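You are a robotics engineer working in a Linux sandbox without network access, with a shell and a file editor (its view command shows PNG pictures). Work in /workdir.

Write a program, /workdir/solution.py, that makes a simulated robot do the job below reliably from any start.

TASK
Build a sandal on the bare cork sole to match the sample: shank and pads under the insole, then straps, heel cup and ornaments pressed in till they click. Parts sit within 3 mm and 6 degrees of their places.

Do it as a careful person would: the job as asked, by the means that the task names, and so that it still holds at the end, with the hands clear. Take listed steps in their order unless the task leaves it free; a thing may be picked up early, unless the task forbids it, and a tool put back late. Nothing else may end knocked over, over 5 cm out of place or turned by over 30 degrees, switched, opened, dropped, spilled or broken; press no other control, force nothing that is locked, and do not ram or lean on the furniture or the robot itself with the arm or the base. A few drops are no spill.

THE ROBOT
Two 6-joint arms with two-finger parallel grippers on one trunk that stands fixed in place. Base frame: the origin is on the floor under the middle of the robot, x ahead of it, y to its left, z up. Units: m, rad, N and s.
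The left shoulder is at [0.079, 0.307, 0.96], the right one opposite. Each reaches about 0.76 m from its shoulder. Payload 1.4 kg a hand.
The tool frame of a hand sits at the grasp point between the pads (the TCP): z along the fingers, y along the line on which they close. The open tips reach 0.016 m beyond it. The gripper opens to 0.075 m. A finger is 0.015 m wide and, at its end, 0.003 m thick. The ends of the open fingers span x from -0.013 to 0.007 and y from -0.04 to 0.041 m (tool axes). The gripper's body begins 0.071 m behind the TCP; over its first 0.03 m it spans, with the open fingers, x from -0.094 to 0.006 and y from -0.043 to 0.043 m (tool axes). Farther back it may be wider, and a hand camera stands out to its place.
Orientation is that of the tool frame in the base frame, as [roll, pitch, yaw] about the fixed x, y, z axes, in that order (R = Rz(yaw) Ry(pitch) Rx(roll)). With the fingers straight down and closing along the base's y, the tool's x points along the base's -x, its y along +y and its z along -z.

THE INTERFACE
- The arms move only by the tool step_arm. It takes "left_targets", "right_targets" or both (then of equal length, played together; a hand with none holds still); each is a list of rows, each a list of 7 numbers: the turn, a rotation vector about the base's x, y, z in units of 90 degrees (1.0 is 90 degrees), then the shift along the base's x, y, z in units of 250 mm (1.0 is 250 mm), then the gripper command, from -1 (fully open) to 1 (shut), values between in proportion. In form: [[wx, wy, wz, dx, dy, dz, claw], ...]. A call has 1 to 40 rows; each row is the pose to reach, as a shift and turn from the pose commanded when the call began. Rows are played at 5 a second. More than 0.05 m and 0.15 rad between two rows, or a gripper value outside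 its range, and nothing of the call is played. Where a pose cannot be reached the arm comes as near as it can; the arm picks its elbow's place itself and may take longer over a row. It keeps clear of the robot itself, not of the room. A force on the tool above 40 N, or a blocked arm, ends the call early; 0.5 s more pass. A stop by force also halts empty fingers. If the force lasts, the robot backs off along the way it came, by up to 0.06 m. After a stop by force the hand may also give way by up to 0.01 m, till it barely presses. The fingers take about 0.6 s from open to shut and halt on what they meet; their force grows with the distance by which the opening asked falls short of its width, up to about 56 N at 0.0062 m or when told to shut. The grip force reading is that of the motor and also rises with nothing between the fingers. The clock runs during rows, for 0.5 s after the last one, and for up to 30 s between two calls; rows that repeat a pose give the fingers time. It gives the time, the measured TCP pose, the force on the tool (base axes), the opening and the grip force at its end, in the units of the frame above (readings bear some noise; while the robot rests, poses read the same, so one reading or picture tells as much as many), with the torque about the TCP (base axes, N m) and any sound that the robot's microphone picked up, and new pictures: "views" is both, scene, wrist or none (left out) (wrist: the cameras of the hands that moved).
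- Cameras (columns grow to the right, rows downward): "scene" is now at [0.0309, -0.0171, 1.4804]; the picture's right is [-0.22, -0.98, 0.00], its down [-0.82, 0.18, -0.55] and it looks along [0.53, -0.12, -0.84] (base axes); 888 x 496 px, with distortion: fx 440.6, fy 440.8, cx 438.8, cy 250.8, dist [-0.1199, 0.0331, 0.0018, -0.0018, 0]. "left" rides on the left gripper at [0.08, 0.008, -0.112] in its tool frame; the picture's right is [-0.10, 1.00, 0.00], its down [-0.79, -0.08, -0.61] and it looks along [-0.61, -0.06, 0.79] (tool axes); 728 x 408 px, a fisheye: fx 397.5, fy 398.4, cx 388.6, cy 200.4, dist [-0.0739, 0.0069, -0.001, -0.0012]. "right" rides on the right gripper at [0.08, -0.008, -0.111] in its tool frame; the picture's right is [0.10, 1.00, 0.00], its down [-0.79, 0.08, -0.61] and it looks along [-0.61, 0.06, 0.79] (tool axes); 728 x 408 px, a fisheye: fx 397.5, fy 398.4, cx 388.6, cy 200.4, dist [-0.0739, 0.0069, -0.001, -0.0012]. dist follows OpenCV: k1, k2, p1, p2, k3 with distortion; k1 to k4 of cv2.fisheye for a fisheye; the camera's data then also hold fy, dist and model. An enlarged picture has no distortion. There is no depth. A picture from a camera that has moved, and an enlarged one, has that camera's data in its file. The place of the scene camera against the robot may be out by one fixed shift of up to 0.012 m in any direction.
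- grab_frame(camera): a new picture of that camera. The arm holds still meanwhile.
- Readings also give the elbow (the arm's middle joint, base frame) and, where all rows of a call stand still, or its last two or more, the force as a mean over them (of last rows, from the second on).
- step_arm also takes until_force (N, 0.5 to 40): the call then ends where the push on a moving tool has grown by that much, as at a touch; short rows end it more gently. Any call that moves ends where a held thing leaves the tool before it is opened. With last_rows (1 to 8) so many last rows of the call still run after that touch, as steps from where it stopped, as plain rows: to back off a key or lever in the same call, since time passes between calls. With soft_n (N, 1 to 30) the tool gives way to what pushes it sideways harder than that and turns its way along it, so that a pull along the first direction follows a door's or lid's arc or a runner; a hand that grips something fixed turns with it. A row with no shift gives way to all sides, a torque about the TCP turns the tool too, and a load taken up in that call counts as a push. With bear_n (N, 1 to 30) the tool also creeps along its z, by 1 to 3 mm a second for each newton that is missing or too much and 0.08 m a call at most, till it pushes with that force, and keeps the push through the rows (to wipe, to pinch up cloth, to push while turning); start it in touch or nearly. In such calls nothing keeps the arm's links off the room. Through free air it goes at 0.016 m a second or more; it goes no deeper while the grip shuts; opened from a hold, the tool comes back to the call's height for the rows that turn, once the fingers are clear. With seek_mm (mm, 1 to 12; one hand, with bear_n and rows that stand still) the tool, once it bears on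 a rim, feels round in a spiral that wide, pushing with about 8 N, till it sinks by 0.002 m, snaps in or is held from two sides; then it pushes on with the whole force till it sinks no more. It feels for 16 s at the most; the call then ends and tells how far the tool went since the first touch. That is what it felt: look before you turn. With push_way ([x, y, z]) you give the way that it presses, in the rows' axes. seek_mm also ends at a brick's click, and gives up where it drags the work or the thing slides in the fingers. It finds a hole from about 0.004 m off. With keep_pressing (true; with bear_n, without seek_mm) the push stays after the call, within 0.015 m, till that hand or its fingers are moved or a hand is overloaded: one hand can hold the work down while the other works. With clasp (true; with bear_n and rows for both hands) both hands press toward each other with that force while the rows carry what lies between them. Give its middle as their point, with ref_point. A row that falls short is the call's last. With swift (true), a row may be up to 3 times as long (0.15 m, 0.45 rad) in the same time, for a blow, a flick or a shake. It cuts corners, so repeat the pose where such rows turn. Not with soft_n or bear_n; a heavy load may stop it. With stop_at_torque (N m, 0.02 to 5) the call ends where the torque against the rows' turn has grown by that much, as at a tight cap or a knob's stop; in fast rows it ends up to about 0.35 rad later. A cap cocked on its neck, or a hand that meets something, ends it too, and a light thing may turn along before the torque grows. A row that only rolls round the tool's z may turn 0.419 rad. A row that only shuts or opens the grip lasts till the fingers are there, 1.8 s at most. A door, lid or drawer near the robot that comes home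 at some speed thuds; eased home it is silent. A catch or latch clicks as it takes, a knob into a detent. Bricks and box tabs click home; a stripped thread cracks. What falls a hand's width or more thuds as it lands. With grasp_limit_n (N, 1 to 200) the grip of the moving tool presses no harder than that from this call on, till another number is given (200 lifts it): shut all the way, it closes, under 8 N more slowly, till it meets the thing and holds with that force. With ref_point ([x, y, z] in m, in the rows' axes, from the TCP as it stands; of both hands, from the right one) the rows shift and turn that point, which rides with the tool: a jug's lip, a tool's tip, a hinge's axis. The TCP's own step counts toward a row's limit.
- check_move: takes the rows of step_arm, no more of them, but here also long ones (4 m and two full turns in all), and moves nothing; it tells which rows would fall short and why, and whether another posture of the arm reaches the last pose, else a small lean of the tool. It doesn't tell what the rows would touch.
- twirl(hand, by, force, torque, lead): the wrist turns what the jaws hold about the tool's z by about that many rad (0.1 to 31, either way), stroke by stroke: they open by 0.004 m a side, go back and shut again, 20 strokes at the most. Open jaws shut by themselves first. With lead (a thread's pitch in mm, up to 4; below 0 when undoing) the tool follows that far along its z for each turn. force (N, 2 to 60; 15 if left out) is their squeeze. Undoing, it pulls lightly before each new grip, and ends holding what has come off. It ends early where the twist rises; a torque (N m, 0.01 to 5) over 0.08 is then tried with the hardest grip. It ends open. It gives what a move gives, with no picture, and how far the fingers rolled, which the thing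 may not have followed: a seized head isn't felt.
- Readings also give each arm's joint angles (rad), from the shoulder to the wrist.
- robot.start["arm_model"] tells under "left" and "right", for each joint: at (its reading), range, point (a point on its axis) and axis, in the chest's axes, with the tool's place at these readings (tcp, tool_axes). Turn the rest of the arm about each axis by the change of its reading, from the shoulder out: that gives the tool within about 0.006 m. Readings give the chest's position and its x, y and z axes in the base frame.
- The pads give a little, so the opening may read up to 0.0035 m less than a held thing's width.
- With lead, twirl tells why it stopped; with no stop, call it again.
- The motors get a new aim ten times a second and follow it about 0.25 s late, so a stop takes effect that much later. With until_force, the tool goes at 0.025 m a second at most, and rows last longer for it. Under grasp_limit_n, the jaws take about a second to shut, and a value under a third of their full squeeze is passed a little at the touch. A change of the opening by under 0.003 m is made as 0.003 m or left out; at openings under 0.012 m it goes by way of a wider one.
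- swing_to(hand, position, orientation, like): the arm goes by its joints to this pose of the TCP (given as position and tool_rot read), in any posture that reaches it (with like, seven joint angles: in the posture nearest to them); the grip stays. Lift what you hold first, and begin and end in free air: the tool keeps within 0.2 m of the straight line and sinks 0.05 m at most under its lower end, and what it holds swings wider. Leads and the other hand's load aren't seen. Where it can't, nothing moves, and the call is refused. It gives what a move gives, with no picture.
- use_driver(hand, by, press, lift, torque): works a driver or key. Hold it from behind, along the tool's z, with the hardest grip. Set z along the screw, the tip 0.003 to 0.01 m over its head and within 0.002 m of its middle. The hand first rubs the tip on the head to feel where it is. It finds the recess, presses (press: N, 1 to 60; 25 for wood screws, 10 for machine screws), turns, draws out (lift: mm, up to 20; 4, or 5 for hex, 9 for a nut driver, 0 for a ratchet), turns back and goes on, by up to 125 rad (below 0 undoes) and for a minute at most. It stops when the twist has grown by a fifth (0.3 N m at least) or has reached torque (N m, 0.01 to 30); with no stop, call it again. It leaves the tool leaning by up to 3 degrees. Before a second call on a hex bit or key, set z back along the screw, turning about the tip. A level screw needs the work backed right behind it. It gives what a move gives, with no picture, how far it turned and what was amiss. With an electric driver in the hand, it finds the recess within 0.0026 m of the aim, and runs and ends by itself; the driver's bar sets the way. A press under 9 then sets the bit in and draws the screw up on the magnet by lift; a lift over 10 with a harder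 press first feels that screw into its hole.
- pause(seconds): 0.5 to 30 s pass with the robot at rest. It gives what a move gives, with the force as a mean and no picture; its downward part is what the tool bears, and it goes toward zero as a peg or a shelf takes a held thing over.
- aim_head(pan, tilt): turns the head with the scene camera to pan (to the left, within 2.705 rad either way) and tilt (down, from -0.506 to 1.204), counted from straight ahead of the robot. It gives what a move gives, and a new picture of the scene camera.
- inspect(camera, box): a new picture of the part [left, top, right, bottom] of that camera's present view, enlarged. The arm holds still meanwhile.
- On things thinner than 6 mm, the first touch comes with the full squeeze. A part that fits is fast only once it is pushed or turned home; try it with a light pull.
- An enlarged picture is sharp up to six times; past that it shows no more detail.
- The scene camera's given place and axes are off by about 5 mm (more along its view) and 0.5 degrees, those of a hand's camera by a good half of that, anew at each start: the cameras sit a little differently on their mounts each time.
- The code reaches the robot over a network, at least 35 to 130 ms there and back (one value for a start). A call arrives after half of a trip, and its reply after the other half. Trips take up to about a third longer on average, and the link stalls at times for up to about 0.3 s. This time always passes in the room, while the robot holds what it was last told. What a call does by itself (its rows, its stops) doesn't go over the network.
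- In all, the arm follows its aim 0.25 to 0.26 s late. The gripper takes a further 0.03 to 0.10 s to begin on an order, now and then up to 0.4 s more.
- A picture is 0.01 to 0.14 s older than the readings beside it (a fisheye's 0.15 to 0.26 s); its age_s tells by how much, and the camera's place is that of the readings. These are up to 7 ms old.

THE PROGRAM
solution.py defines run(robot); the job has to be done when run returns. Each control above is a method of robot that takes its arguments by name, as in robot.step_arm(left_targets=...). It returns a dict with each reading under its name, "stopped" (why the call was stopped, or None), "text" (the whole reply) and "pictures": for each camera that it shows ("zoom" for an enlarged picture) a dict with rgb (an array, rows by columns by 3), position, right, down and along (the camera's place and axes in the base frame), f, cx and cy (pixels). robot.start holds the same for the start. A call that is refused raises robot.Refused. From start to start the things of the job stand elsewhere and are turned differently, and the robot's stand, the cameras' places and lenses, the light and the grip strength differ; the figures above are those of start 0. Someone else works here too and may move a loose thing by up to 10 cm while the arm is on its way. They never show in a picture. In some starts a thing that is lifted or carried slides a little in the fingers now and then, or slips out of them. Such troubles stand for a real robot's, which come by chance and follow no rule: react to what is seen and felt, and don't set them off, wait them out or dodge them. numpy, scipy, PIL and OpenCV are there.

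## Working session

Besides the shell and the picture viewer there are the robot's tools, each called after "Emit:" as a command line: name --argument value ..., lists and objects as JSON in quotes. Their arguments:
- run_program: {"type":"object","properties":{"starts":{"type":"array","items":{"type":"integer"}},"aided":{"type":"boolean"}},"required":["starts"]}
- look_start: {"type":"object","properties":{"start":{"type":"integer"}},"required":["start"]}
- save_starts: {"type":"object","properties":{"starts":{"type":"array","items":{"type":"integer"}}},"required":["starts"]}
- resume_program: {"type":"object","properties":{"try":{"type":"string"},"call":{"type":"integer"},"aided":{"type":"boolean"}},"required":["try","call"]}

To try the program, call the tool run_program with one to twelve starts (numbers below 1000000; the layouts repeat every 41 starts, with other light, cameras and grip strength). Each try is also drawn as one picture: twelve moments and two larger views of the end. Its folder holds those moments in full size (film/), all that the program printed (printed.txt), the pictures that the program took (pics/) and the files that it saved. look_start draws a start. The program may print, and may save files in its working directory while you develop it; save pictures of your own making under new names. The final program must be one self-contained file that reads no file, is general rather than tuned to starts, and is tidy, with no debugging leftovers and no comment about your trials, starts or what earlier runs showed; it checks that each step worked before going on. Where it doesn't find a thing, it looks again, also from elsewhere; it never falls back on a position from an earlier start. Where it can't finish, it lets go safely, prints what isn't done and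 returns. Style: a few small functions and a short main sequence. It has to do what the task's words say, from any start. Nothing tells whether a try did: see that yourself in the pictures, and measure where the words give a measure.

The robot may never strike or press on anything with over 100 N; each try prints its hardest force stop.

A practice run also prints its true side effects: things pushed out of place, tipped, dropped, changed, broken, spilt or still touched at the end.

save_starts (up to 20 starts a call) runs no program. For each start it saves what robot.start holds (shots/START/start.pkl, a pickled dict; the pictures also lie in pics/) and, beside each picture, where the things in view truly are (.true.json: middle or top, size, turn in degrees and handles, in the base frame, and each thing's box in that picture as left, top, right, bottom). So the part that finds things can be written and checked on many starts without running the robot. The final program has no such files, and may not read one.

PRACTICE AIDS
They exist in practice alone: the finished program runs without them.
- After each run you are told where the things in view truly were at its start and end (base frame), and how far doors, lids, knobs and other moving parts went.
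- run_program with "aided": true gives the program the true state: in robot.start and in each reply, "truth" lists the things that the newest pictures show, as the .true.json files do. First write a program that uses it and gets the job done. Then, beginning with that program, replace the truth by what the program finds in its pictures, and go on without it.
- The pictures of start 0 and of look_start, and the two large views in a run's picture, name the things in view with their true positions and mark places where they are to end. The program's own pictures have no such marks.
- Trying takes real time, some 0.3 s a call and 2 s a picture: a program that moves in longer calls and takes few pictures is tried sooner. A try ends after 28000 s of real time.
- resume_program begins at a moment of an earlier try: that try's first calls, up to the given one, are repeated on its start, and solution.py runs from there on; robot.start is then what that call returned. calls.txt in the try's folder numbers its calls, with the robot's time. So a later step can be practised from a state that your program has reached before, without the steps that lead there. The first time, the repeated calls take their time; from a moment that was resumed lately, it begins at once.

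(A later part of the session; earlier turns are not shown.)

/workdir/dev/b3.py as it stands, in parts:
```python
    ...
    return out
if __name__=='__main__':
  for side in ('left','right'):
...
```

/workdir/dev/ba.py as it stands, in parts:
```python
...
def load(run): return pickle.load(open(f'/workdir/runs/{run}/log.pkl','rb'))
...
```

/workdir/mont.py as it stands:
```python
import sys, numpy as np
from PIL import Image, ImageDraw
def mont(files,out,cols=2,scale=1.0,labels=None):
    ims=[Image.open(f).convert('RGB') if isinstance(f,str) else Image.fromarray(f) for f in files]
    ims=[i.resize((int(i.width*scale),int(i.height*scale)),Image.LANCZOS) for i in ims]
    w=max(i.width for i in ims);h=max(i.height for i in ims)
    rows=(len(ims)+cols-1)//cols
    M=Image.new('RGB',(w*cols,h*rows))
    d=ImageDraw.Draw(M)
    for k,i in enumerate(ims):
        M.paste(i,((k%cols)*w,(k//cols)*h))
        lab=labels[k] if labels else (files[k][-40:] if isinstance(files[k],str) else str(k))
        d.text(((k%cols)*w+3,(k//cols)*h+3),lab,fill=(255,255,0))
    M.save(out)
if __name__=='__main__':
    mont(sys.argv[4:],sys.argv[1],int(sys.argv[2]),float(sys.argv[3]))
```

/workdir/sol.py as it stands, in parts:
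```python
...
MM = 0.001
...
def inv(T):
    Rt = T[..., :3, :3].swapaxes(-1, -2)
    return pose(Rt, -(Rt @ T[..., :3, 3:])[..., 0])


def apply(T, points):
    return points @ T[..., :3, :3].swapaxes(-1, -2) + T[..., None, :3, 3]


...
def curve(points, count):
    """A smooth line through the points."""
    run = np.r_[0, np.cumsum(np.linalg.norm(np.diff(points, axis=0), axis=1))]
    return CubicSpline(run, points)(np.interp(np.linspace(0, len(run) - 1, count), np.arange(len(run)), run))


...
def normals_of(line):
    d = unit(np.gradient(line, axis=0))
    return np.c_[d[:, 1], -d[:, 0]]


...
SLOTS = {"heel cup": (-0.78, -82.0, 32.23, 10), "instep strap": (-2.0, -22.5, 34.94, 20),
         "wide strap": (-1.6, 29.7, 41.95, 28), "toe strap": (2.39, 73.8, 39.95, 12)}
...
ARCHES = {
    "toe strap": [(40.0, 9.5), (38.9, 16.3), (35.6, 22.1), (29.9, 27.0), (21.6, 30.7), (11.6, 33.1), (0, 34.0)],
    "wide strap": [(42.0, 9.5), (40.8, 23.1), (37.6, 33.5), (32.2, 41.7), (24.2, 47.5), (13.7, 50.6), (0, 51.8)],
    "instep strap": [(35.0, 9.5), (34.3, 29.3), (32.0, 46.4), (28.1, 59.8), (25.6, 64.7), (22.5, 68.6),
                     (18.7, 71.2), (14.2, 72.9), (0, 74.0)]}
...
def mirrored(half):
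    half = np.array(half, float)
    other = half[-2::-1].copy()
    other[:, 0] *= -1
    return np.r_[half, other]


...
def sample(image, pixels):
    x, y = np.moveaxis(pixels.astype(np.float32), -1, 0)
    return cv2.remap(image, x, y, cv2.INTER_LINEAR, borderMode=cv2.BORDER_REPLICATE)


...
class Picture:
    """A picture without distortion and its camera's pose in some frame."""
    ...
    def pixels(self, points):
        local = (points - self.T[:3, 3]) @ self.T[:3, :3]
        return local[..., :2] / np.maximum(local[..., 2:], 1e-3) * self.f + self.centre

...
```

```bash
cd /workdir; cat dev/harness.py; cat solution.py; cat tr.sh lg.py build.py; ls runs/037_start1 | head -80; ls runs/037_start1 | wc -l
```

```text
import sys,time,pickle,os; sys.path[:0]=['/workdir','/workdir/dev']
import sol
from sol import *
from logrig import Logged
np.set_printoptions(precision=1,suppress=True,linewidth=200)
U=np.array([1e3]*3+[57.3]*3)
class H:
    def __init__(s,robot):
        s.R=Logged(robot); s.out=open('trace.txt','w'); s.fits=[]; s.t0=time.time(); sol.trace=s.trace; s.bench=None
    def say(s,*a):
        with np.printoptions(precision=1,suppress=True): print(f'[{len(s.R.log)-1}]',*a,flush=True,file=s.out)
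    def trace(s,what,*a):
        if a and isinstance(a[0],Hand) and len(a)>3 and isinstance(a[3],Fit):
            hand,p,solid,fit,T=a[:5]; others=a[5] if len(a)>5 else ()
            o=Outline(p,solid,fit.T,others,700); im=(255*(p.rgb/255.)**.7).astype(np.uint8)
            if len(o.points):
                off,pw=o.measure(p,3)
                for x,u,b in zip(o.pixels,off,pw): cv2.circle(im,tuple((x*16).astype(int)),16,(0,255,0) if abs(u)<1.5 and b>.3 else (255,0,255),-1,cv2.LINE_AA,4)
            n=len(s.R.log)-1; cv2.imwrite(f'f{n:04d}_{what.replace(" ","_")}.jpg',im[...,::-1])
            s.fits.append((n,what,{k:v for k,v in p.__dict__.items() if k not in('rgb','blurs')},fit.T,T,hand.tool,hand.width)); pickle.dump(s.fits,open('fits.pkl','wb'))
            s.say(what,hand.side[0],f'q {fit.quality:.2f} n {fit.seen}',gap(fit.T,T)*U)
        elif what=='built': s.say('BUILT',*a,s.true_seat(a[0])); s.check(a[0])
        elif what in('touch','down','aim','pressed'): s.say(what,*a,s.true_seat(next(x.held for x in s.bench.hands if x.held),True))
        else: s.say(what,*a)
    def true_seat(s,name,mouth=False):
        from tf import TRUE
        tr=s.truth()
        if 'cork sole' not in tr: return ''
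        k=[x for kk,x in tr.items() if kk.startswith(TRUE.get(name,name))]
        if not k: return ''
        S=lying('sole',0,*tr['cork sole']['centre'][:2],np.radians(tr['cork sole']['yaw']))
        return f"TRUE {((np.array(k[0]['centre'])-middle_of(name,S@SEATS[name]))*1e3-UP*DEPTHS[name]*mouth).round(1)} yaw {(k[0]['yaw']-tr['cork sole']['yaw']+90)%180-90} tilt {k[0]['tilt']}"
    def check(s,tag=''):
        b=s.bench; st=dict(table=b.table,poses=b.poses,built=b.built,correction=b.correction,hands=[{k:v for k,v in h.__dict__.items() if k!='rig'} for h in b.hands])
        n=len(s.R.log)-1; pickle.dump(st,open(f'state{n}.pkl','wb')); s.say('CHECKPOINT',tag,'t',b.rig.readings['time_s'],'wall',round(time.time()-s.t0))
    def restore(s,path):
        st=pickle.load(open(path,'rb')); b=s.bench=Bench.__new__(Bench); b.rig=Rig(s.R); b.hands=[]
        for d in st.pop('hands'):
            d.pop('hold',None); h=Hand.__new__(Hand); h.__dict__.update(d); h.rig=b.rig; b.hands.append(h)
        b.__dict__.update(st); return b
    def truth(s):
        d={}
        for e in s.R.log:
            for t in e.get('truth') or []: d[t['name']]=t
        return d
    def compare(s):
        from tf import TRUE
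        np.set_printoptions(precision=1)
        tr=s.truth(); out=[]
        for n,T in s.bench.poses.items():
            k=[x for kk,x in tr.items() if kk.startswith(TRUE.get(n,n))]
            if k: out.append(f"{n[:6]} {(middle_of(n,T)-k[0]['centre'])*1e3}")
        s.say(' '.join(out))
import sys; sys.path[:0]=['/workdir','/workdir/dev']
from harness import *
def run(robot):
    h=H(robot)
    try:
        b=h.restore('/workdir/runs/016_start1/state48.pkl')
        for x in b.hands: x.held=x.seen=x.range=None; x.lags=LAGS
        for name in loose(b)[4:]: install(b,name)
    finally: h.R.save()
#!/bin/bash
# tr.sh [run] : compact trace of a run
d=$(ls -d /workdir/runs/${1:-[0-9]}* | tail -1); echo $d; sed -E 's/ +/ /g; s/\[ /[/g; s/\. / /g; s/\.\]/]/g; s/-0 /0 /g' $d/trace.txt | cut -c1-170
import pickle,sys,glob
d=sorted(glob.glob('/workdir/runs/'+sys.argv[1]+'*'))[-1]; L=pickle.load(open(d+'/log.pkl','rb')); a,b=int(sys.argv[2]),int(sys.argv[3]); names=sys.argv[4:]
for e in L[a:b+1]:
    side='left' if 'left_targets' in e['args'] else 'right' if 'right_targets' in e['args'] else None
    if e['call']=='inspect': continue
    print(e['n'],e['call'][:4],side and side[0],side and len(e['args'][side+'_targets']),side and e[side+'_position'],side and e[side+'_width'],side and e[side+'_ft_force'],e.get('stopped') or '',*[f"{k}:{t['centre']} y{t['yaw']:.0f} t{t['tilt']}" for k in names for t in e.get('truth') or [] if k in t['name'] and 'rest' not in t['name']],*[l for l in e['text'].splitlines() if l.split(':')[0] not in e and not l.startswith(('left','right','chest','head','time'))][:3])
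import glob,sys
fs=sorted(glob.glob('/workdir/src/*.py'))
s=''.join(open(f).read() for f in fs)
open('/workdir/sol.py','w').write(s)
if len(sys.argv)>1: open('/workdir/solution.py','w').write(s)
calls.txt
f0003_sole.jpg
f0003_toe_strap.jpg
f0005_toe_strap.jpg
f0011_hold_toe_strap.jpg
f0013_hold_toe_strap.jpg
f0019_toe_strap.jpg
f0021_toe_strap.jpg
f0025_hold_toe_strap.jpg
f0027_hold_toe_strap.jpg
f0027_sole.jpg
f0029_hold_toe_strap.jpg
f0029_sole.jpg
f0031_hold_toe_strap.jpg
f0031_sole.jpg
f0034_sole.jpg
f0037_hold_toe_strap.jpg
f0037_sole.jpg
f0039_hold_toe_strap.jpg
f0039_sole.jpg
f0041_hold_toe_strap.jpg
f0041_sole.jpg
f0043_hold_toe_strap.jpg
f0043_sole.jpg
f0045_hold_toe_strap.jpg
f0045_sole.jpg
f0048_sole.jpg
f0051_hold_toe_strap.jpg
f0051_sole.jpg
f0053_hold_toe_strap.jpg
f0053_sole.jpg
f0055_hold_toe_strap.jpg
f0055_sole.jpg
f0057_hold_toe_strap.jpg
f0057_sole.jpg
f0060_sole.jpg
f0063_hold_toe_strap.jpg
f0063_sole.jpg
f0065_hold_toe_strap.jpg
f0065_sole.jpg
f0067_hold_toe_strap.jpg
f0067_sole.jpg
f0069_hold_toe_strap.jpg
f0069_sole.jpg
f0071_hold_toe_strap.jpg
f0071_sole.jpg
f0073_hold_toe_strap.jpg
f0073_sole.jpg
f0076_sole.jpg
f0079_hold_toe_strap.jpg
f0079_sole.jpg
f0081_hold_toe_strap.jpg
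f0081_sole.jpg
f0083_hold_toe_strap.jpg
f0083_sole.jpg
f0085_hold_toe_strap.jpg
f0085_sole.jpg
f0087_hold_toe_strap.jpg
f0087_sole.jpg
f0089_hold_toe_strap.jpg
f0089_sole.jpg
f0092_sole.jpg
f0095_hold_toe_strap.jpg
f0095_sole.jpg
f0098_sole.jpg
f0101_hold_toe_strap.jpg
f0101_sole.jpg
f0103_hold_toe_strap.jpg
f0103_sole.jpg
f0105_hold_toe_strap.jpg
f0105_sole.jpg
f0107_hold_toe_strap.jpg
f0107_sole.jpg
f0109_hold_toe_strap.jpg
f0109_sole.jpg
f0112_sole.jpg
f0115_hold_toe_strap.jpg
f0115_sole.jpg
f0118_sole.jpg
f0125_part_toe_strap.jpg
192
```

```bash
cd /workdir; python3 - <<'E'
import pickle
L=pickle.load(open('runs/037_start1/log.pkl','rb'))
print(len(L), type(L[0]))
for i in range(114,123):
    e=L[i]
    try:
        print(i, e[0], [k for k in e[2].keys() if 'left' not in k and 'right' not in k], '\n   ', e[2]['text'][-400:].replace('\n',' | '))
    except Exception as ex:
        print(i, ex, type(e), len(e))
E
```

```text
287 <class 'dict'>
114 0 <class 'dict'> 29
115 0 <class 'dict'> 9
116 0 <class 'dict'> 29
117 0 <class 'dict'> 31
118 0 <class 'dict'> 9
119 0 <class 'dict'> 31
120 0 <class 'dict'> 31
121 0 <class 'dict'> 32
122 0 <class 'dict'> 31
```

```bash
cd /workdir; python3 - <<'E'
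import pickle
L=pickle.load(open('runs/037_start1/log.pkl','rb'))
for i in range(116,123):
    e=L[i]
    print(i, e['call'], {k:e[k] for k in e if 'left' not in k and 'right' not in k and k not in('text','args','truth','pictures','chest axes','chest position')})
    print('    ', [l for l in e['text'].splitlines() if not l.startswith(('left','right','chest','head','time'))])
keys=set()
for e in L: keys|=set(e)
print(keys)
E
python3 mont.py v/m.png 3 0.6 runs/037_start1/f0031_hold_toe_strap.jpg runs/037_start1/f0043_hold_toe_strap.jpg runs/037_start1/f0179_hold_wide_strap.jpg
```

```text
116 step_arm {'stopped': None, 'time_s': 272.5, 'head pan, tilt': [0.0, 1.0], 'call': 'step_arm', 'n': 116, 'wall': 1.769080400466919}
     []
117 step_arm {'stopped': None, 'time_s': 273.9, 'head pan, tilt': [0.0, 1.0], 'call': 'step_arm', 'n': 117, 'wall': 0.899613618850708}
     []
118 inspect {'stopped': None, '2.04 times; it has an f, cx and cy of its own': '', 'call': 'inspect', 'n': 118, 'wall': 0.9898991584777832}
     ['2.04 times; it has an f, cx and cy of its own']
119 step_arm {'stopped': None, 'time_s': 275.9, 'head pan, tilt': [0.0, 1.0], 'call': 'step_arm', 'n': 119, 'wall': 1.5444254875183105}
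     []
120 step_arm {'stopped': None, 'time_s': 277.5, 'head pan, tilt': [0.0, 1.0], 'call': 'step_arm', 'n': 120, 'wall': 1.1528136730194092}
     []
121 step_arm {'stopped': None, 'time_s': 279.0, 'head pan, tilt': [0.0, 1.0], 'heard': 'snap', 'call': 'step_arm', 'n': 121, 'wall': 1.1499252319335938}
     ['heard: snap']
122 step_arm {'stopped': None, 'time_s': 280.6, 'head pan, tilt': [0.0, 1.0], 'call': 'step_arm', 'n': 122, 'wall': 1.080732822418213}
     []
{'time_s', 'right_mean force', '1.61 times; it has an f, cx and cy of its own', 'chest position', '2.16 times; it has an f, cx and cy of its own', 'call', 'wall', '2.21 times; it has an f, cx and cy of its own', '2.29 times; it has an f, cx and cy of its own', '2.04 times; it has an f, cx and cy of its own', '2.31 times; it has an f, cx and cy of its own', 'right_joint angles', 'right_position', '2.13 times; it has an f, cx and cy of its own', "right joints allow a turn about the tool's z of", '1.49 times; it has an f, cx and cy of its own', '2.35 times; it has an f, cx and cy of its own', '2.17 times; it has an f, cx and cy of its own', '2.37 times; it has an f, cx and cy of its own', 'left_elbow', 'left_mean force', 'left_moment', 'left_joint angles', 'arm_model', 'right_ft_force', 'left_ft_force', 'right_elbow', '2.33 times; it has an f, cx and cy of its own', '2.30 times; it has an f, cx and cy of its own', 'right_finger_force', '2.12 times; it has an f, cx and cy of its own', '2.34 times; it has an f, cx and cy of its own', '1.28 times; it has an f, cx and cy of its own', 'heard', 'left_width', 'text', '1.41 times; it has an f, cx and cy of its own', '3.12 times; it has an f, cx and cy of its own', 'stopped', 'left_position', 'n', '2.32 times; it has an f, cx and cy of its own', 'left_finger_force', 'args',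 '2.51 times; it has an f, cx and cy of its own', '2.14 times; it has an f, cx and cy of its own', '2.67 times; it has an f, cx and cy of its own', 'right_tool_rot', 'left_tool_rot', 'head pan, tilt', '2.18 times; it has an f, cx and cy of its own', 'right_moment', '2.25 times; it has an f, cx and cy of its own', '2.28 times; it has an f, cx and cy of its own', '2.09 times; it has an f, cx and cy of its own', 'truth', '1.33 times; it has an f, cx and cy of its own', '2.20 times; it has an f, cx and cy of its own', '2.36 times; it has an f, cx and cy of its own', '2.23 times; it has an f, cx and cy of its own', 'right_width', 'chest axes', '2.22 times; it has an f, cx and cy of its own', 'pictures', '1.27 times; it has an f, cx and cy of its own', '3.08 times; it has an f, cx and cy of its own', '2.15 times; it has an f, cx and cy of its own', '2.19 times; it has an f, cx and cy of its own', '2.24 times; it has an f, cx and cy of its own', '2.11 times; it has an f, cx and cy of its own'}
```

View /workdir/v/m.png

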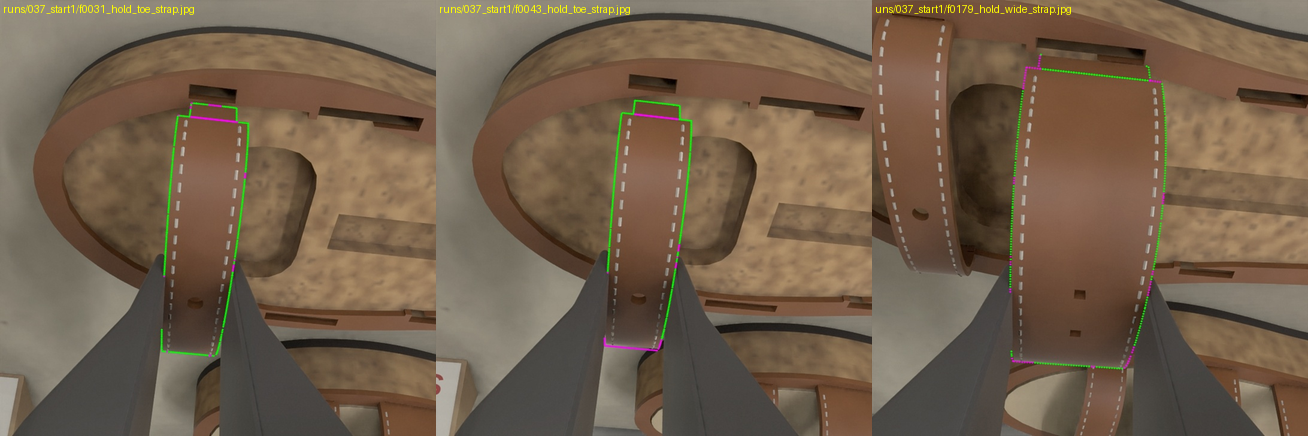

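```bash
cd /workdir; ./tr.sh 037 | grep -E "gripped|landed|down|pressed|at grasp" | cut -c1-130 | head -60; python3 lg.py 037 18 35 "toe" | cut -c1-200
```

```text
[6] at grasp [-1.5 0.9 1.4 -4.1 0.8 -1.3]
[7] at grasp [-0.2 0.3 1.6 0.5 -3.9 3.2]
[8] at grasp [1.1 0.5 0.8 1.5 -4.1 -1.1]
[9] gripped toe strap 4.8 6.707528546805619 30.3
[14] put down [-0.3 2.2 1.8 7.1 11.3 2.2]
[22] at grasp [1.9 -0.7 0.8 -2.8 -6 2.8]
[23] gripped toe strap 17.6 17.9000009999801 31.3
[32] landed [0.5 0.3 1.8 -0.5 0.1 0 ]
[34] down [2 0.4 1.2 -0.4 -0.2 0.1] TRUE [2.4 1.2 0.3] yaw 0.0 tilt 0
[46] landed [-0.1 0 1.8 -0.3 0 -0.2]
[48] down [0.4 0 1.9 -0.2 -0.1 0 ] TRUE [1.4 0.2 0.3] yaw 0.0 tilt 1
[58] landed [1.6 1.2 2.3 -0.1 -1.1 0 ]
[60] down [2.1 1 2.1 -0.2 -0.7 0 ] TRUE [3.4 1.2 0.3] yaw 0.0 tilt 1
[74] landed [0.4 1.6 2.3 0 -1.1 0.1]
[76] down [-0.4 -0.3 -0.7 -0.4 -0.5 0 ] TRUE [-0.6 0.2 -4.7] yaw 0.0 tilt 0
[90] landed [0.4 -0.3 1.7 -0.1 -0.3 -0.1]
[92] down [0.5 0.3 1.9 -0.1 -0.3 -0.1] TRUE [1.4 1.2 0.3] yaw 0.0 tilt 1
[96] landed [0.9 0.6 2 0.1 -1.1 0 ]
[98] down [1.6 0.7 2.3 0 -0.9 0 ] TRUE [2.4 1.2 0.3] yaw 0.0 tilt 1
[110] landed [1.4 1.4 1.4 0.3 0.9 0.3]
[112] down [0.9 0.6 1.2 0.5 0.3 0.2] TRUE [1.4 1.2 0.3] yaw 0.0 tilt 1
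[116] landed [-1.3 -0.9 -3.4 -0.1 1.1 -0.2]
[118] down [-1 -0.6 -6.2 0.1 0.6 -0.1] TRUE [0.4 0.2 -7.7] yaw 0.0 tilt 1
[119] pressed 12 [-1.8 -0.6 -8.4 -0.1 0.5 0 ] [-0.2, -0.9, 11.8] TRUE [0.4 0.2 -8.7] yaw 0.0 tilt 0
[120] pressed 20 [-1.9 -1 -9.8 -0.2 0.6 0 ] [0.5, 0.2, 19.8] TRUE [0.4 0.2 -8.7] yaw 0.0 tilt 0
[121] pressed 28 [-5.1 -1.5 -13.6 -0.2 1.1 0.1] [-0.2, 0.2, 26.9] TRUE [0.4 0.2 -9.7] yaw 0.0 tilt 0
[130] at grasp [1.8 0.3 0.9 -0.4 -7.3 -5.1]
[131] gripped wide strap 2.5999999999999996 3.99044590477407 30.8
[136] put down [1.2 -0.8 -0.4 -3.5 -5 -3.4]
[143] at grasp [1.6 0.3 0.7 -0.1 -6.9 -1.3]
[144] gripped wide strap 3.2 4.70684334602281 30.8
[150] put down [-1 1.4 0.9 3.9 4.8 10.3]
[158] at grasp [1.1 -0.3 0.8 -3.4 -6.9 -1.9]
[159] gripped wide strap 33.599999999999994 33.900001999962086 30.9
[168] landed [0.1 1.3 3.1 0.1 0.4 0 ]
[170] down [1 1 2.7 0.1 0.1 0 ] TRUE [1.4 1.1 1.4] yaw 0.0 tilt 2
[180] landed [1.5 1.1 4 -0.1 -0.6 -0.2]
[182] down [1.5 1.3 4.3 -0.1 -0.6 -0.1] TRUE [1.4 2.1 2.4] yaw 0.0 tilt 4
[186] landed [1.5 1.4 4.1 -0.2 -0.5 -0.2]
[188] down [1.8 1.6 4.2 -0.1 -0.6 -0.1] TRUE [2.4 2.1 2.4] yaw 0.0 tilt 4
[194] landed [1.6 1 3.7 -0.5 -0.6 -0.1]
[196] down [3 1.4 3.2 -0.1 -0.9 -0.2] TRUE [2.4 2.1 1.4] yaw 0.0 tilt 3
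[210] landed [1.2 1.9 3.4 0.3 -0.5 0.1]
[212] down [1.6 1.7 3.7 0.4 -0.5 0 ] TRUE [2.4 2.1 2.4] yaw 0.0 tilt 3
[220] landed [1.1 1 2.9 0 -0.2 0.1]
[222] down [1.7 1.3 2.8 0.2 -0.4 0.1] TRUE [1.4 2.1 1.4] yaw 0.0 tilt 2
[230] landed [0.4 1.2 2.8 0.2 0.6 0.2]
[232] down [3.5 0.9 1.4 0.4 -0.6 0.1] TRUE [2.4 1.1 0.4] yaw 0.0 tilt 1
[240] landed [1.1 0.7 2.9 0.1 -0.4 0 ]
[242] down [1.1 0.4 2.9 0.2 -0.3 -0.1] TRUE [1.4 1.1 1.4] yaw 0.0 tilt 2
[250] landed [1.5 0.3 3 0.1 -0.3 -0.1]
[252] down [1.8 0.3 3 0.2 -0.3 -0.1] TRUE [2.4 1.1 1.4] yaw 0.0 tilt 3
[260] landed [1 0.9 2.7 0.5 -0.1 -0.1]
[262] down [0.9 1.2 2.8 0.5 -0.1 -0.1] TRUE [1.4 1.1 1.4] yaw 0.0 tilt 2
[268] landed [1.1 0.3 2.8 0.2 0 0.1]
[270] down [1.7 0.5 2.6 0.5 -0.3 0.1] TRUE [2.4 1.1 1.4] yaw 0.0 tilt 2
[282] landed [0.8 1 1.9 0.5 -0.2 0 ]
[284] down [0.9 0.8 2.8 0.6 -0.1 0 ] TRUE [1.4 1.1 1.4] yaw 0.0 tilt 3
18 step r 3 [0.3287, -0.4866, 0.8701] 0.0596 [-0.1, -0.2, -0.2]  toe:[0.348, -0.487, 0.758] y-19 t0
20 step r 5 [0.3405, -0.4919, 0.8147] 0.0256 [0.7, -0.3, -0.5]  toe:[0.348, -0.487, 0.758] y-19 t0
22 step r 8 [0.3442, -0.4927, 0.7812] 0.0256 [-1.7, 0.9, 0.4]  toe:[0.348, -0.487, 0.758] y-19 t0
23 step r 2 [0.3444, -0.4928, 0.7814] 0.0176 [-0.7, 0.2, 0.1]  toe:[0.348, -0.488, 0.758] y-18 t1
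24 step r 7 [0.3483, -0.4932, 0.808] 0.0176 [0.1, -0.2, -0.1]  toe:[0.352, -0.488, 0.785] y-18 t2
26 step r 17 [0.4617, -0.1062, 0.8276] 0.0176 [-1.8, -0.3, -0.5]  toe:[0.466, -0.111, 0.804] y0 t1
28 step r 5 [0.4638, -0.1086, 0.8193] 0.0176 [-2.7, -0.4, 0.1]  toe:[0.468, -0.113, 0.795] y0 t2
30 step r 4 [0.4649, -0.1098, 0.8193] 0.0176 [0.2, -0.9, 0.0]  toe:[0.469, -0.114, 0.795] y0 t2
32 step r 11 [0.4641, -0.1099, 0.8162] 0.0176 [-3.2, -1.0, 1.9]  toe:[0.469, -0.114, 0.793] y0 t1
33 step r 4 [0.4655, -0.1107, 0.8147] 0.0176 [1.6, 0.4, 6.5]  toe:[0.469, -0.114, 0.792] y0 t0
35 step r 3 [0.4653, -0.1105, 0.8156] 0.0176 [-1.6, -0.7, 0.1]  toe:[0.469, -0.114, 0.792] y0 t0
```

```bash
cd /workdir; python3 - <<'E'
import pickle
L=pickle.load(open('runs/037_start1/log.pkl','rb'))
print([t for t in L[31]['truth'] if 'toe' in t['name'] or 'cork sole' in t['name']])
print([ (e['n'],e['heard']) for e in L if 'heard' in e])
E
python3 mont.py v/m.png 2 0.9 runs/037_start1/f0021_toe_strap.jpg runs/037_start1/f0025_hold_toe_strap.jpg
```

```text
[{'name': 'cork sole', 'centre': [0.469, -0.041, 0.757], 'size': [0.098, 0.254, 0.034], 'yaw': -180.0, 'tilt': 0, 'foot_top_z': [0.74, 0.774]}, {'name': 'toe strap', 'centre': [0.469, -0.114, 0.795], 'size': [0.083, 0.018, 0.036], 'yaw': 0.0, 'tilt': 2, 'foot_top_z': [0.776, 0.814]}]
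[(121, 'snap')]
```

View /workdir/v/m.png

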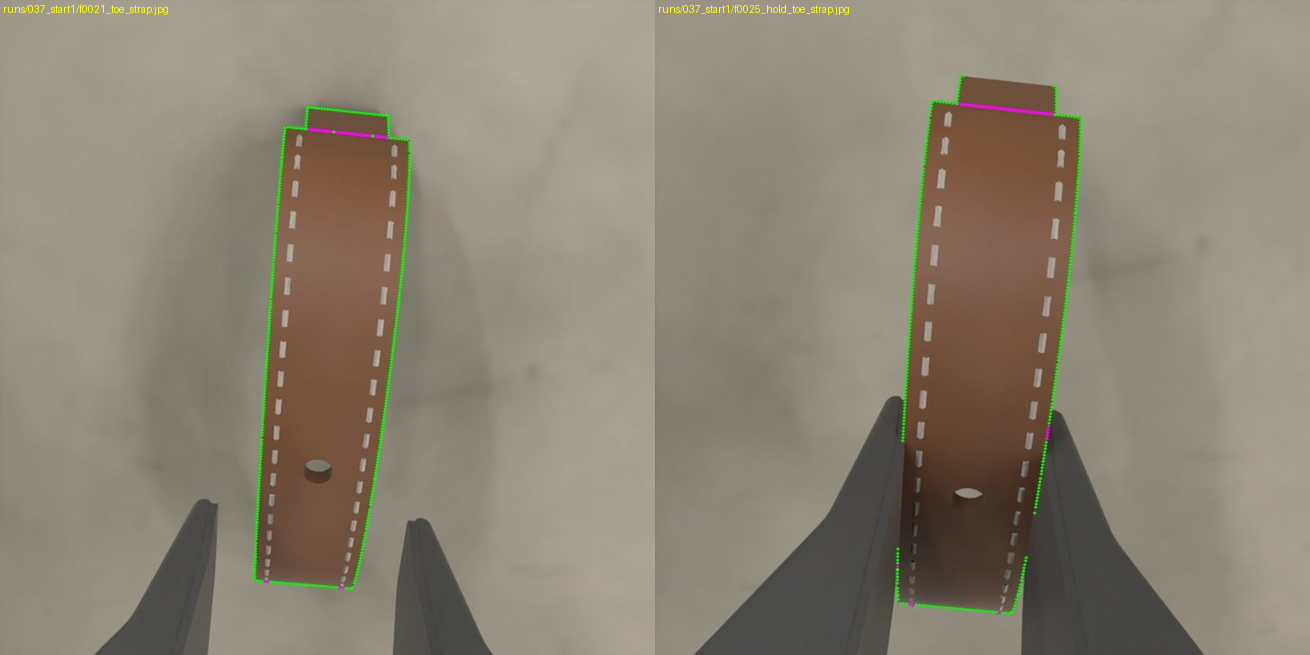

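```bash
cd /workdir; ./tr.sh 037 | grep -E "hold|strap r" | cut -c1-100 | sed -n '1,14p;38,62p'; ls runs/037_start1/pics | head -8; cat dev/replay.py
```

```text
[3] toe strap r q 0.98 n 357 [-3.3 7.8 -1.3 0.2 -0.3 -3.1]
[5] toe strap r q 0.95 n 376 [-4 -1.9 2.7 0 0.8 1.1]
[11] hold toe strap r q 0.81 n 317 [-2.3 5.1 -2.6 -1.9 0.9 6.5]
[13] hold toe strap r q 0.87 n 313 [-0.2 0.7 3.8 0.3 -1.2 -0.8]
[19] toe strap r q 0.99 n 333 [1 -0.2 -1.4 -0.6 0.9 -0.1]
[21] toe strap r q 0.98 n 342 [-0.4 0.8 1.6 0.2 0.3 0.1]
[25] hold toe strap r q 0.97 n 286 [0.6 0.7 0.4 1.2 -0.9 0.2]
[27] hold toe strap r q 0.90 n 312 [-0.3 0 0.3 -0.1 0.4 0 ]
[29] hold toe strap r q 0.90 n 310 [-0.2 -0.1 0.2 -0.1 0 0 ]
[31] hold toe strap r q 0.91 n 311 [0 0 0.1 0 0.3 0 ]
[37] hold toe strap r q 0.85 n 312 [-1 0 0 0 1.3 -0.1]
[39] hold toe strap r q 0.81 n 311 [0.1 -0.2 -0.1 -0.1 0.4 -0.2]
[41] hold toe strap r q 0.86 n 310 [0 0.1 0 0 -0.4 0.1]
[43] hold toe strap r q 0.90 n 287 [0.3 -0.2 0.5 -0.1 -1.1 -0.2]
[115] hold toe strap r q 0.82 n 308 [0 -0.1 0.6 -0.1 -0.6 -0.2]
[125] part toe strap r q 0.76 n 309 [-0.9 0 1 0.1 0.1 0.2]
[127] wide strap r q 0.85 n 411 [-9.4 4.2 -2 -0.2 0.1 -0.9]
[129] wide strap r q 0.75 n 429 [0.1 0.4 0.6 0 0.1 -0.4]
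[133] hold wide strap r q 0.85 n 374 [0.4 0.2 0.4 0.2 -0.2 0.4]
[135] hold wide strap r q 0.89 n 391 [-0.2 -0.1 0.1 -0.1 0 -0.6]
[140] wide strap r q 0.94 n 293 [1.6 -2.2 -1.1 -0.4 0.1 -0.8]
[142] wide strap r q 0.95 n 283 [-2 -1.4 0.3 -0.1 0.4 -0.6]
[146] hold wide strap r q 0.91 n 281 [-0.5 0.1 0.8 -0.4 -0.1 -0.9]
[149] hold wide strap r q 0.94 n 281 [0 0.3 0.1 0.1 0 0.3]
[155] wide strap r q 0.97 n 275 [1.1 -5.6 -1.5 -0.4 0.3 0 ]
[157] wide strap r q 0.85 n 305 [-0.4 0.9 0.8 0.1 0.5 0.1]
[161] hold wide strap r q 0.97 n 276 [-0.2 -0.6 0.3 -0.4 0.8 0 ]
[163] hold wide strap r q 0.72 n 286 [-0.6 -0.3 0.5 -0.1 1 -0.3]
[165] hold wide strap r q 0.72 n 286 [-0.6 -0.1 0.4 0.1 0.9 0 ]
[167] hold wide strap r q 0.80 n 283 [0.2 0.1 0 0 -0.3 0.1]
[173] hold wide strap r q 0.79 n 260 [-1.3 0 0.1 0.1 1.5 0 ]
[175] hold wide strap r q 0.84 n 257 [0 -0.2 0 -0.2 0 -0.1]
[177] hold wide strap r q 0.79 n 259 [0 -0.1 0 -0.1 0 -0.1]
[179] hold wide strap r q 0.79 n 255 [0.1 0 0 0 -0.1 0 ]
[185] hold wide strap r q 0.79 n 255 [-0.1 0 0 0 0.1 0 ]
[191] hold wide strap r q 0.79 n 258 [-0.1 0 0 0 0.1 0 ]
[193] hold wide strap r q 0.80 n 258 [0 -0.1 0 -0.1 0 -0.1]
[199] hold wide strap r q 0.74 n 286 [-1 0.1 -0.1 0.1 0.9 0.1]
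[201] hold wide strap r q 0.80 n 286 [-0.2 0.1 0.2 0.2 0.4 0.1]
063_zoom.json
063_zoom.png
067_zoom.json
067_zoom.png
069_zoom.json
069_zoom.png
077_zoom.json
077_zoom.png
from harness import *
class Done(BaseException): pass
class Replay:
    class Refused(Exception): pass
    def __init__(s,run): s.L=pickle.load(open(f'/workdir/runs/{run}/log.pkl','rb')); s.start=s.L[0]; s.i=0
    def __getattr__(s,name):
        def f(**k):
            s.i+=1
            if s.i>=len(s.L): raise Done
            assert s.L[s.i]['call']==name,(s.i,name,s.L[s.i]['call']); return s.L[s.i]
        return f
```

```bash
cd /workdir; cat > dev/unwrap.py <<'E'
import sys,pickle,glob; sys.path[:0]=['/workdir','/workdir/dev']
from sol import *
from PIL import Image
def load(run):
    d=glob.glob(f'/workdir/runs/{run}*')[-1]; F=pickle.load(open(d+'/fits.pkl','rb')); L=pickle.load(open(d+'/log.pkl','rb')); out=[]
    for n,what,pd,T,G,tool,w in F:
        p=Picture.__new__(Picture); p.__dict__.update(pd); p.blurs={}
        p.n=n; p.dir=d; out.append((n,what,p,T,G,tool,w))
    return out,L
def rgb(p,L):
    s=L[p.n]['pictures']['zoom']
    if 'rgb' in s: p.rgb=np.asarray(s['rgb'])
    return p
if __name__=='__main__':
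    F,L=load('037'); print(L[21]['pictures']['zoom'].keys())
    ims=[]
    for n,what,p,T,G,tool,w in F:
        if n in (3,5,11,19,21,25,127,129,133,140,155,157,161) and 'strap' in what:
            name=what.replace('hold ',''); rgb(p,L)
            line=curve(mirrored(ARCHES[name]),2000); nn=normals_of(line); out=line+1.48*nn
            s=np.r_[0,np.cumsum(np.linalg.norm(np.diff(line,axis=0),axis=1))]; s-=s[-1]/2
            S=np.arange(-80,80,0.1); x=np.interp(S,s,out[:,0]); z=np.interp(S,s,out[:,1]); W=SLOTS[name][3]/2+4; Y=np.arange(-W,W,0.1)
            P=np.stack(np.broadcast_arrays(x[None],Y[:,None],z[None]),-1)*MM
            im=sample(p.rgb,p.pixels(apply(T,P.reshape(-1,3))).reshape(P.shape[:2]+(2,)))
            nx=np.interp(S,s,nn[:,0]); nz=np.interp(S,s,nn[:,1]); eye=(inv(T)@p.T)[:3,3]/MM
            im[:,((eye[0]-x)*nx+(eye[2]-z)*nz)<0]//=4
            for k in range(0,1600,100): im[:6,k]=(0,255,0)
            cv2.putText(im,str(n),(3,30),0,1,(255,255,0)); ims.append(im[:70] if 0 else np.r_[im[:60],im[-60:]])
    cv2.imwrite('/workdir/v/m.png',np.concatenate(ims)[...,::-1])
E
python3 dev/unwrap.py
```

```text
dict_keys(['position', 'right', 'down', 'along', 'f', 'cx', 'cy', 'age_s', 'rgb'])
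```

View /workdir/v/m.png

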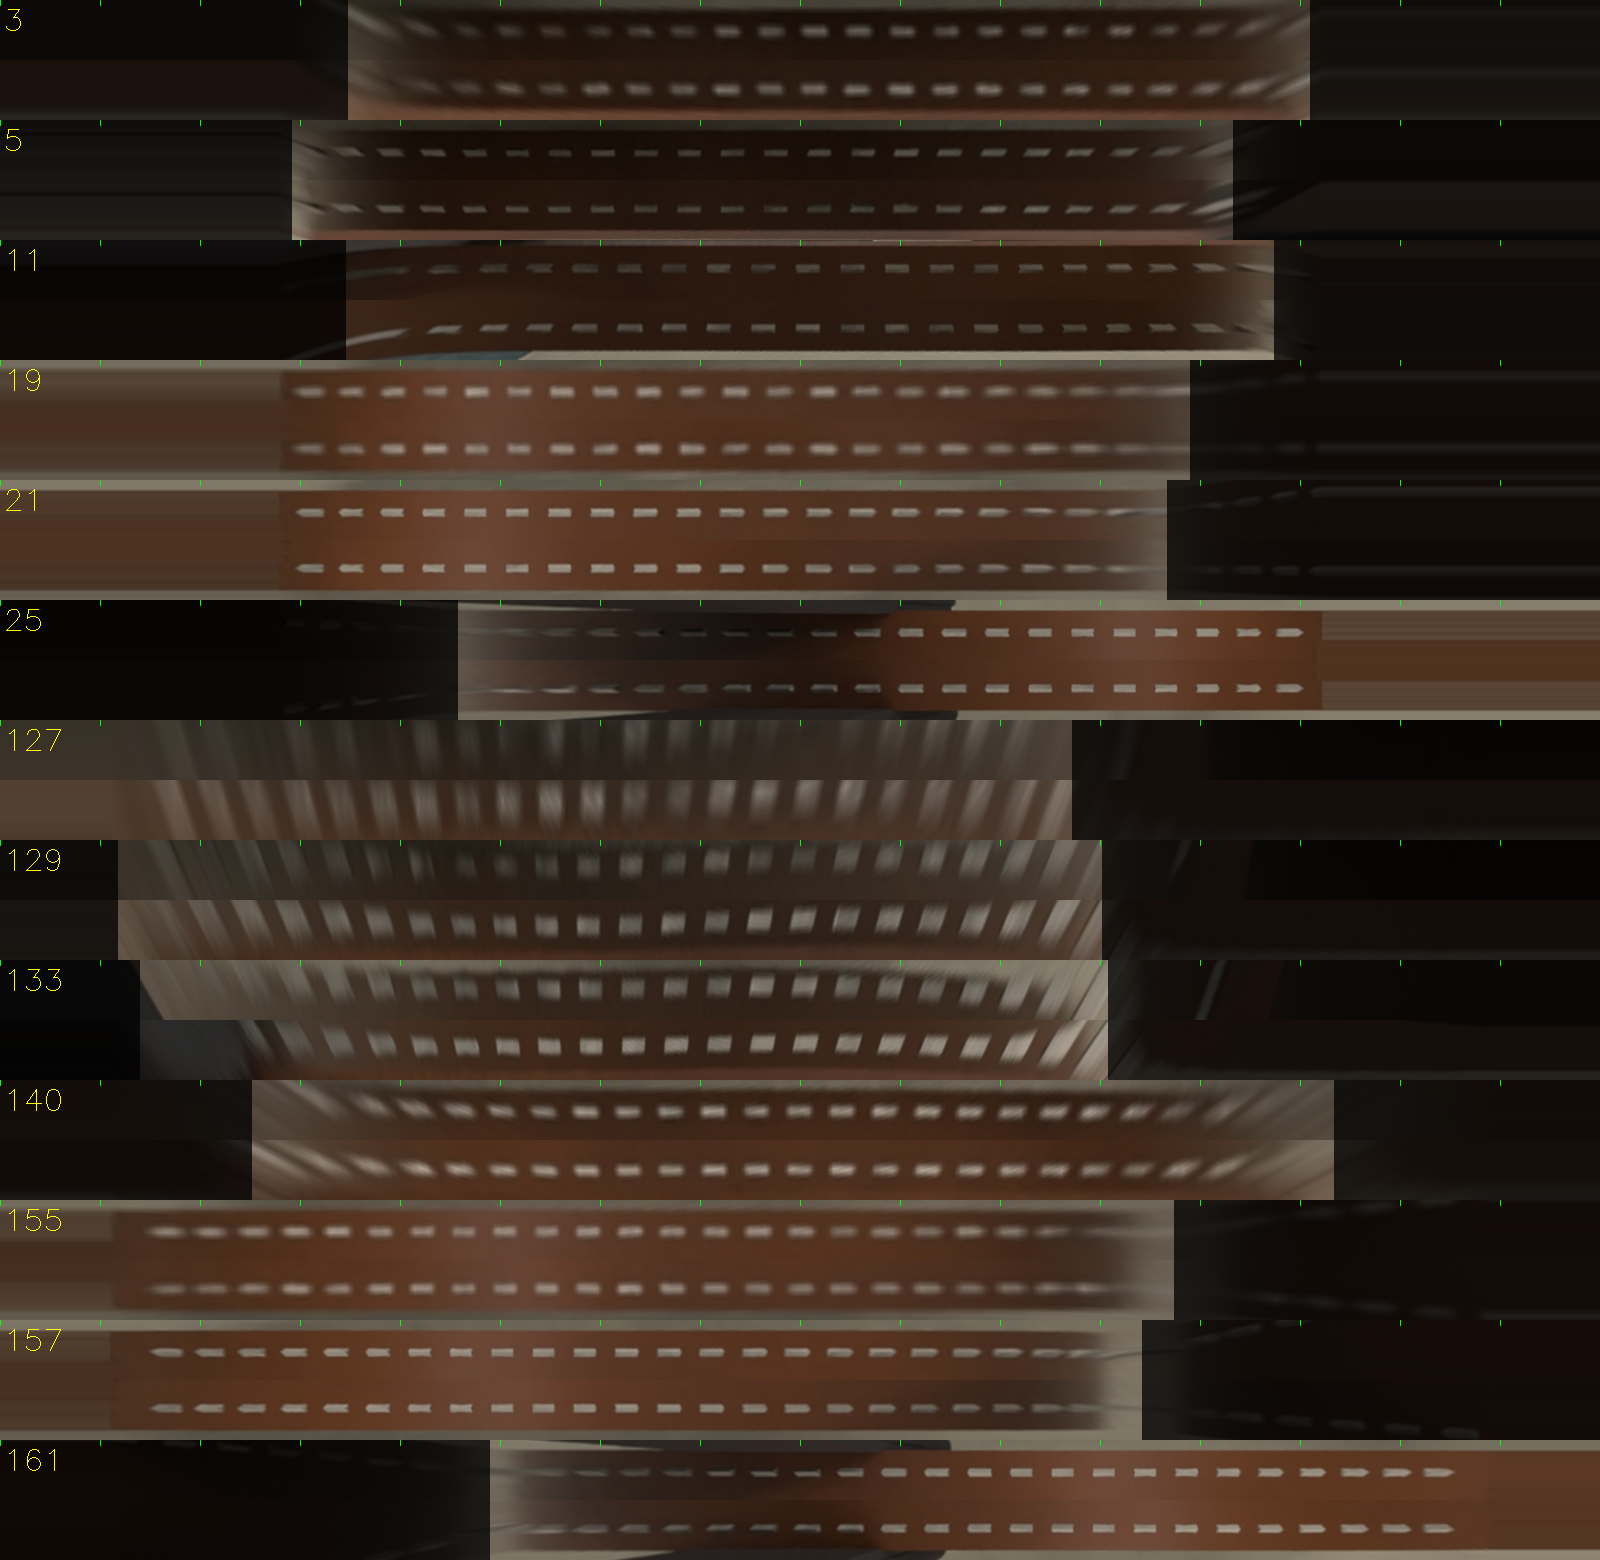

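```bash
cd /workdir; python3 - <<'E'
import sys; sys.path[:0]=['/workdir/dev']
from unwrap import *
F,L=load('037')
for n,what,p,T,G,tool,w in F:
    if n in(25,179,161) and 'hold' in what:
        s=SOLIDS[what[5:]]; eye=(inv(T)@p.T)[:3,3]
        d=((eye-s.anchor)*s.normal).sum(1)
        for f in np.flatnonzero((s.anchor[:,2]<0.009)&(s.anchor[:,0]*eye[0]>0)): print(n,(s.anchor[f]*1e3).round(1),s.normal[f].round(2),round(d[f]*1e3,2))
for k in ARCHES:
    line=curve(mirrored(ARCHES[k]),2000); o=line+1.5*normals_of(line); print(k,np.linalg.norm(np.diff(o,axis=0),axis=1).sum())
E
```

```text
25 [-40.    5.3   1. ] [ 0.    0.82 -0.57] -84.22
25 [-41.   0.   1.] [-0.91  0.   -0.41] 1.14
25 [-40.   -5.3   1. ] [ 0.   -0.82 -0.57] -80.77
25 [-39.   0.   1.] [ 0.91  0.   -0.41] -114.9
25 [-40.    6.    5.7] [0. 1. 0.] -8.11
25 [-41.5   0.    5.7] [-1.  0.  0.] 62.12
25 [-40.   -6.    5.7] [ 0. -1.  0.] -3.89
25 [-38.5   0.    5.7] [1. 0. 0.] -65.12
25 [-40.   0.   0.] [ 0.  0. -1.] -137.28
161 [-42.   13.3   1. ] [ 0.    0.82 -0.57] -103.32
161 [-43.   0.   1.] [-0.91  0.   -0.41] -6.49
161 [-42.  -13.3   1. ] [ 0.   -0.82 -0.57] -93.01
161 [-41.   0.   1.] [ 0.91  0.   -0.41] -120.32
161 [-42.   14.    5.7] [0. 1. 0.] -20.29
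161 [-43.5   0.    5.7] [-1.  0.  0.] 60.91
161 [-42.  -14.    5.7] [ 0. -1.  0.] -7.71
161 [-40.5   0.    5.7] [1. 0. 0.] -63.91
161 [-42.   0.   0.] [ 0.  0. -1.] -153.18
179 [-42.   13.3   1. ] [ 0.    0.82 -0.57] -100.31
179 [-43.   0.   1.] [-0.91  0.   -0.41] 1.15
179 [-42.  -13.3   1. ] [ 0.   -0.82 -0.57] -88.48
179 [-41.   0.   1.] [ 0.91  0.   -0.41] -122.57
179 [-42.   14.    5.7] [0. 1. 0.] -21.22
179 [-43.5   0.    5.7] [-1.  0.  0.] 66.33
179 [-42.  -14.    5.7] [ 0. -1.  0.] -6.78
179 [-40.5   0.    5.7] [1. 0. 0.] -69.33
179 [-42.   0.   0.] [ 0.  0. -1.] -146.61
toe strap 109.28065532982178
wide strap 142.92714778311571
instep strap 175.2841991857518
```

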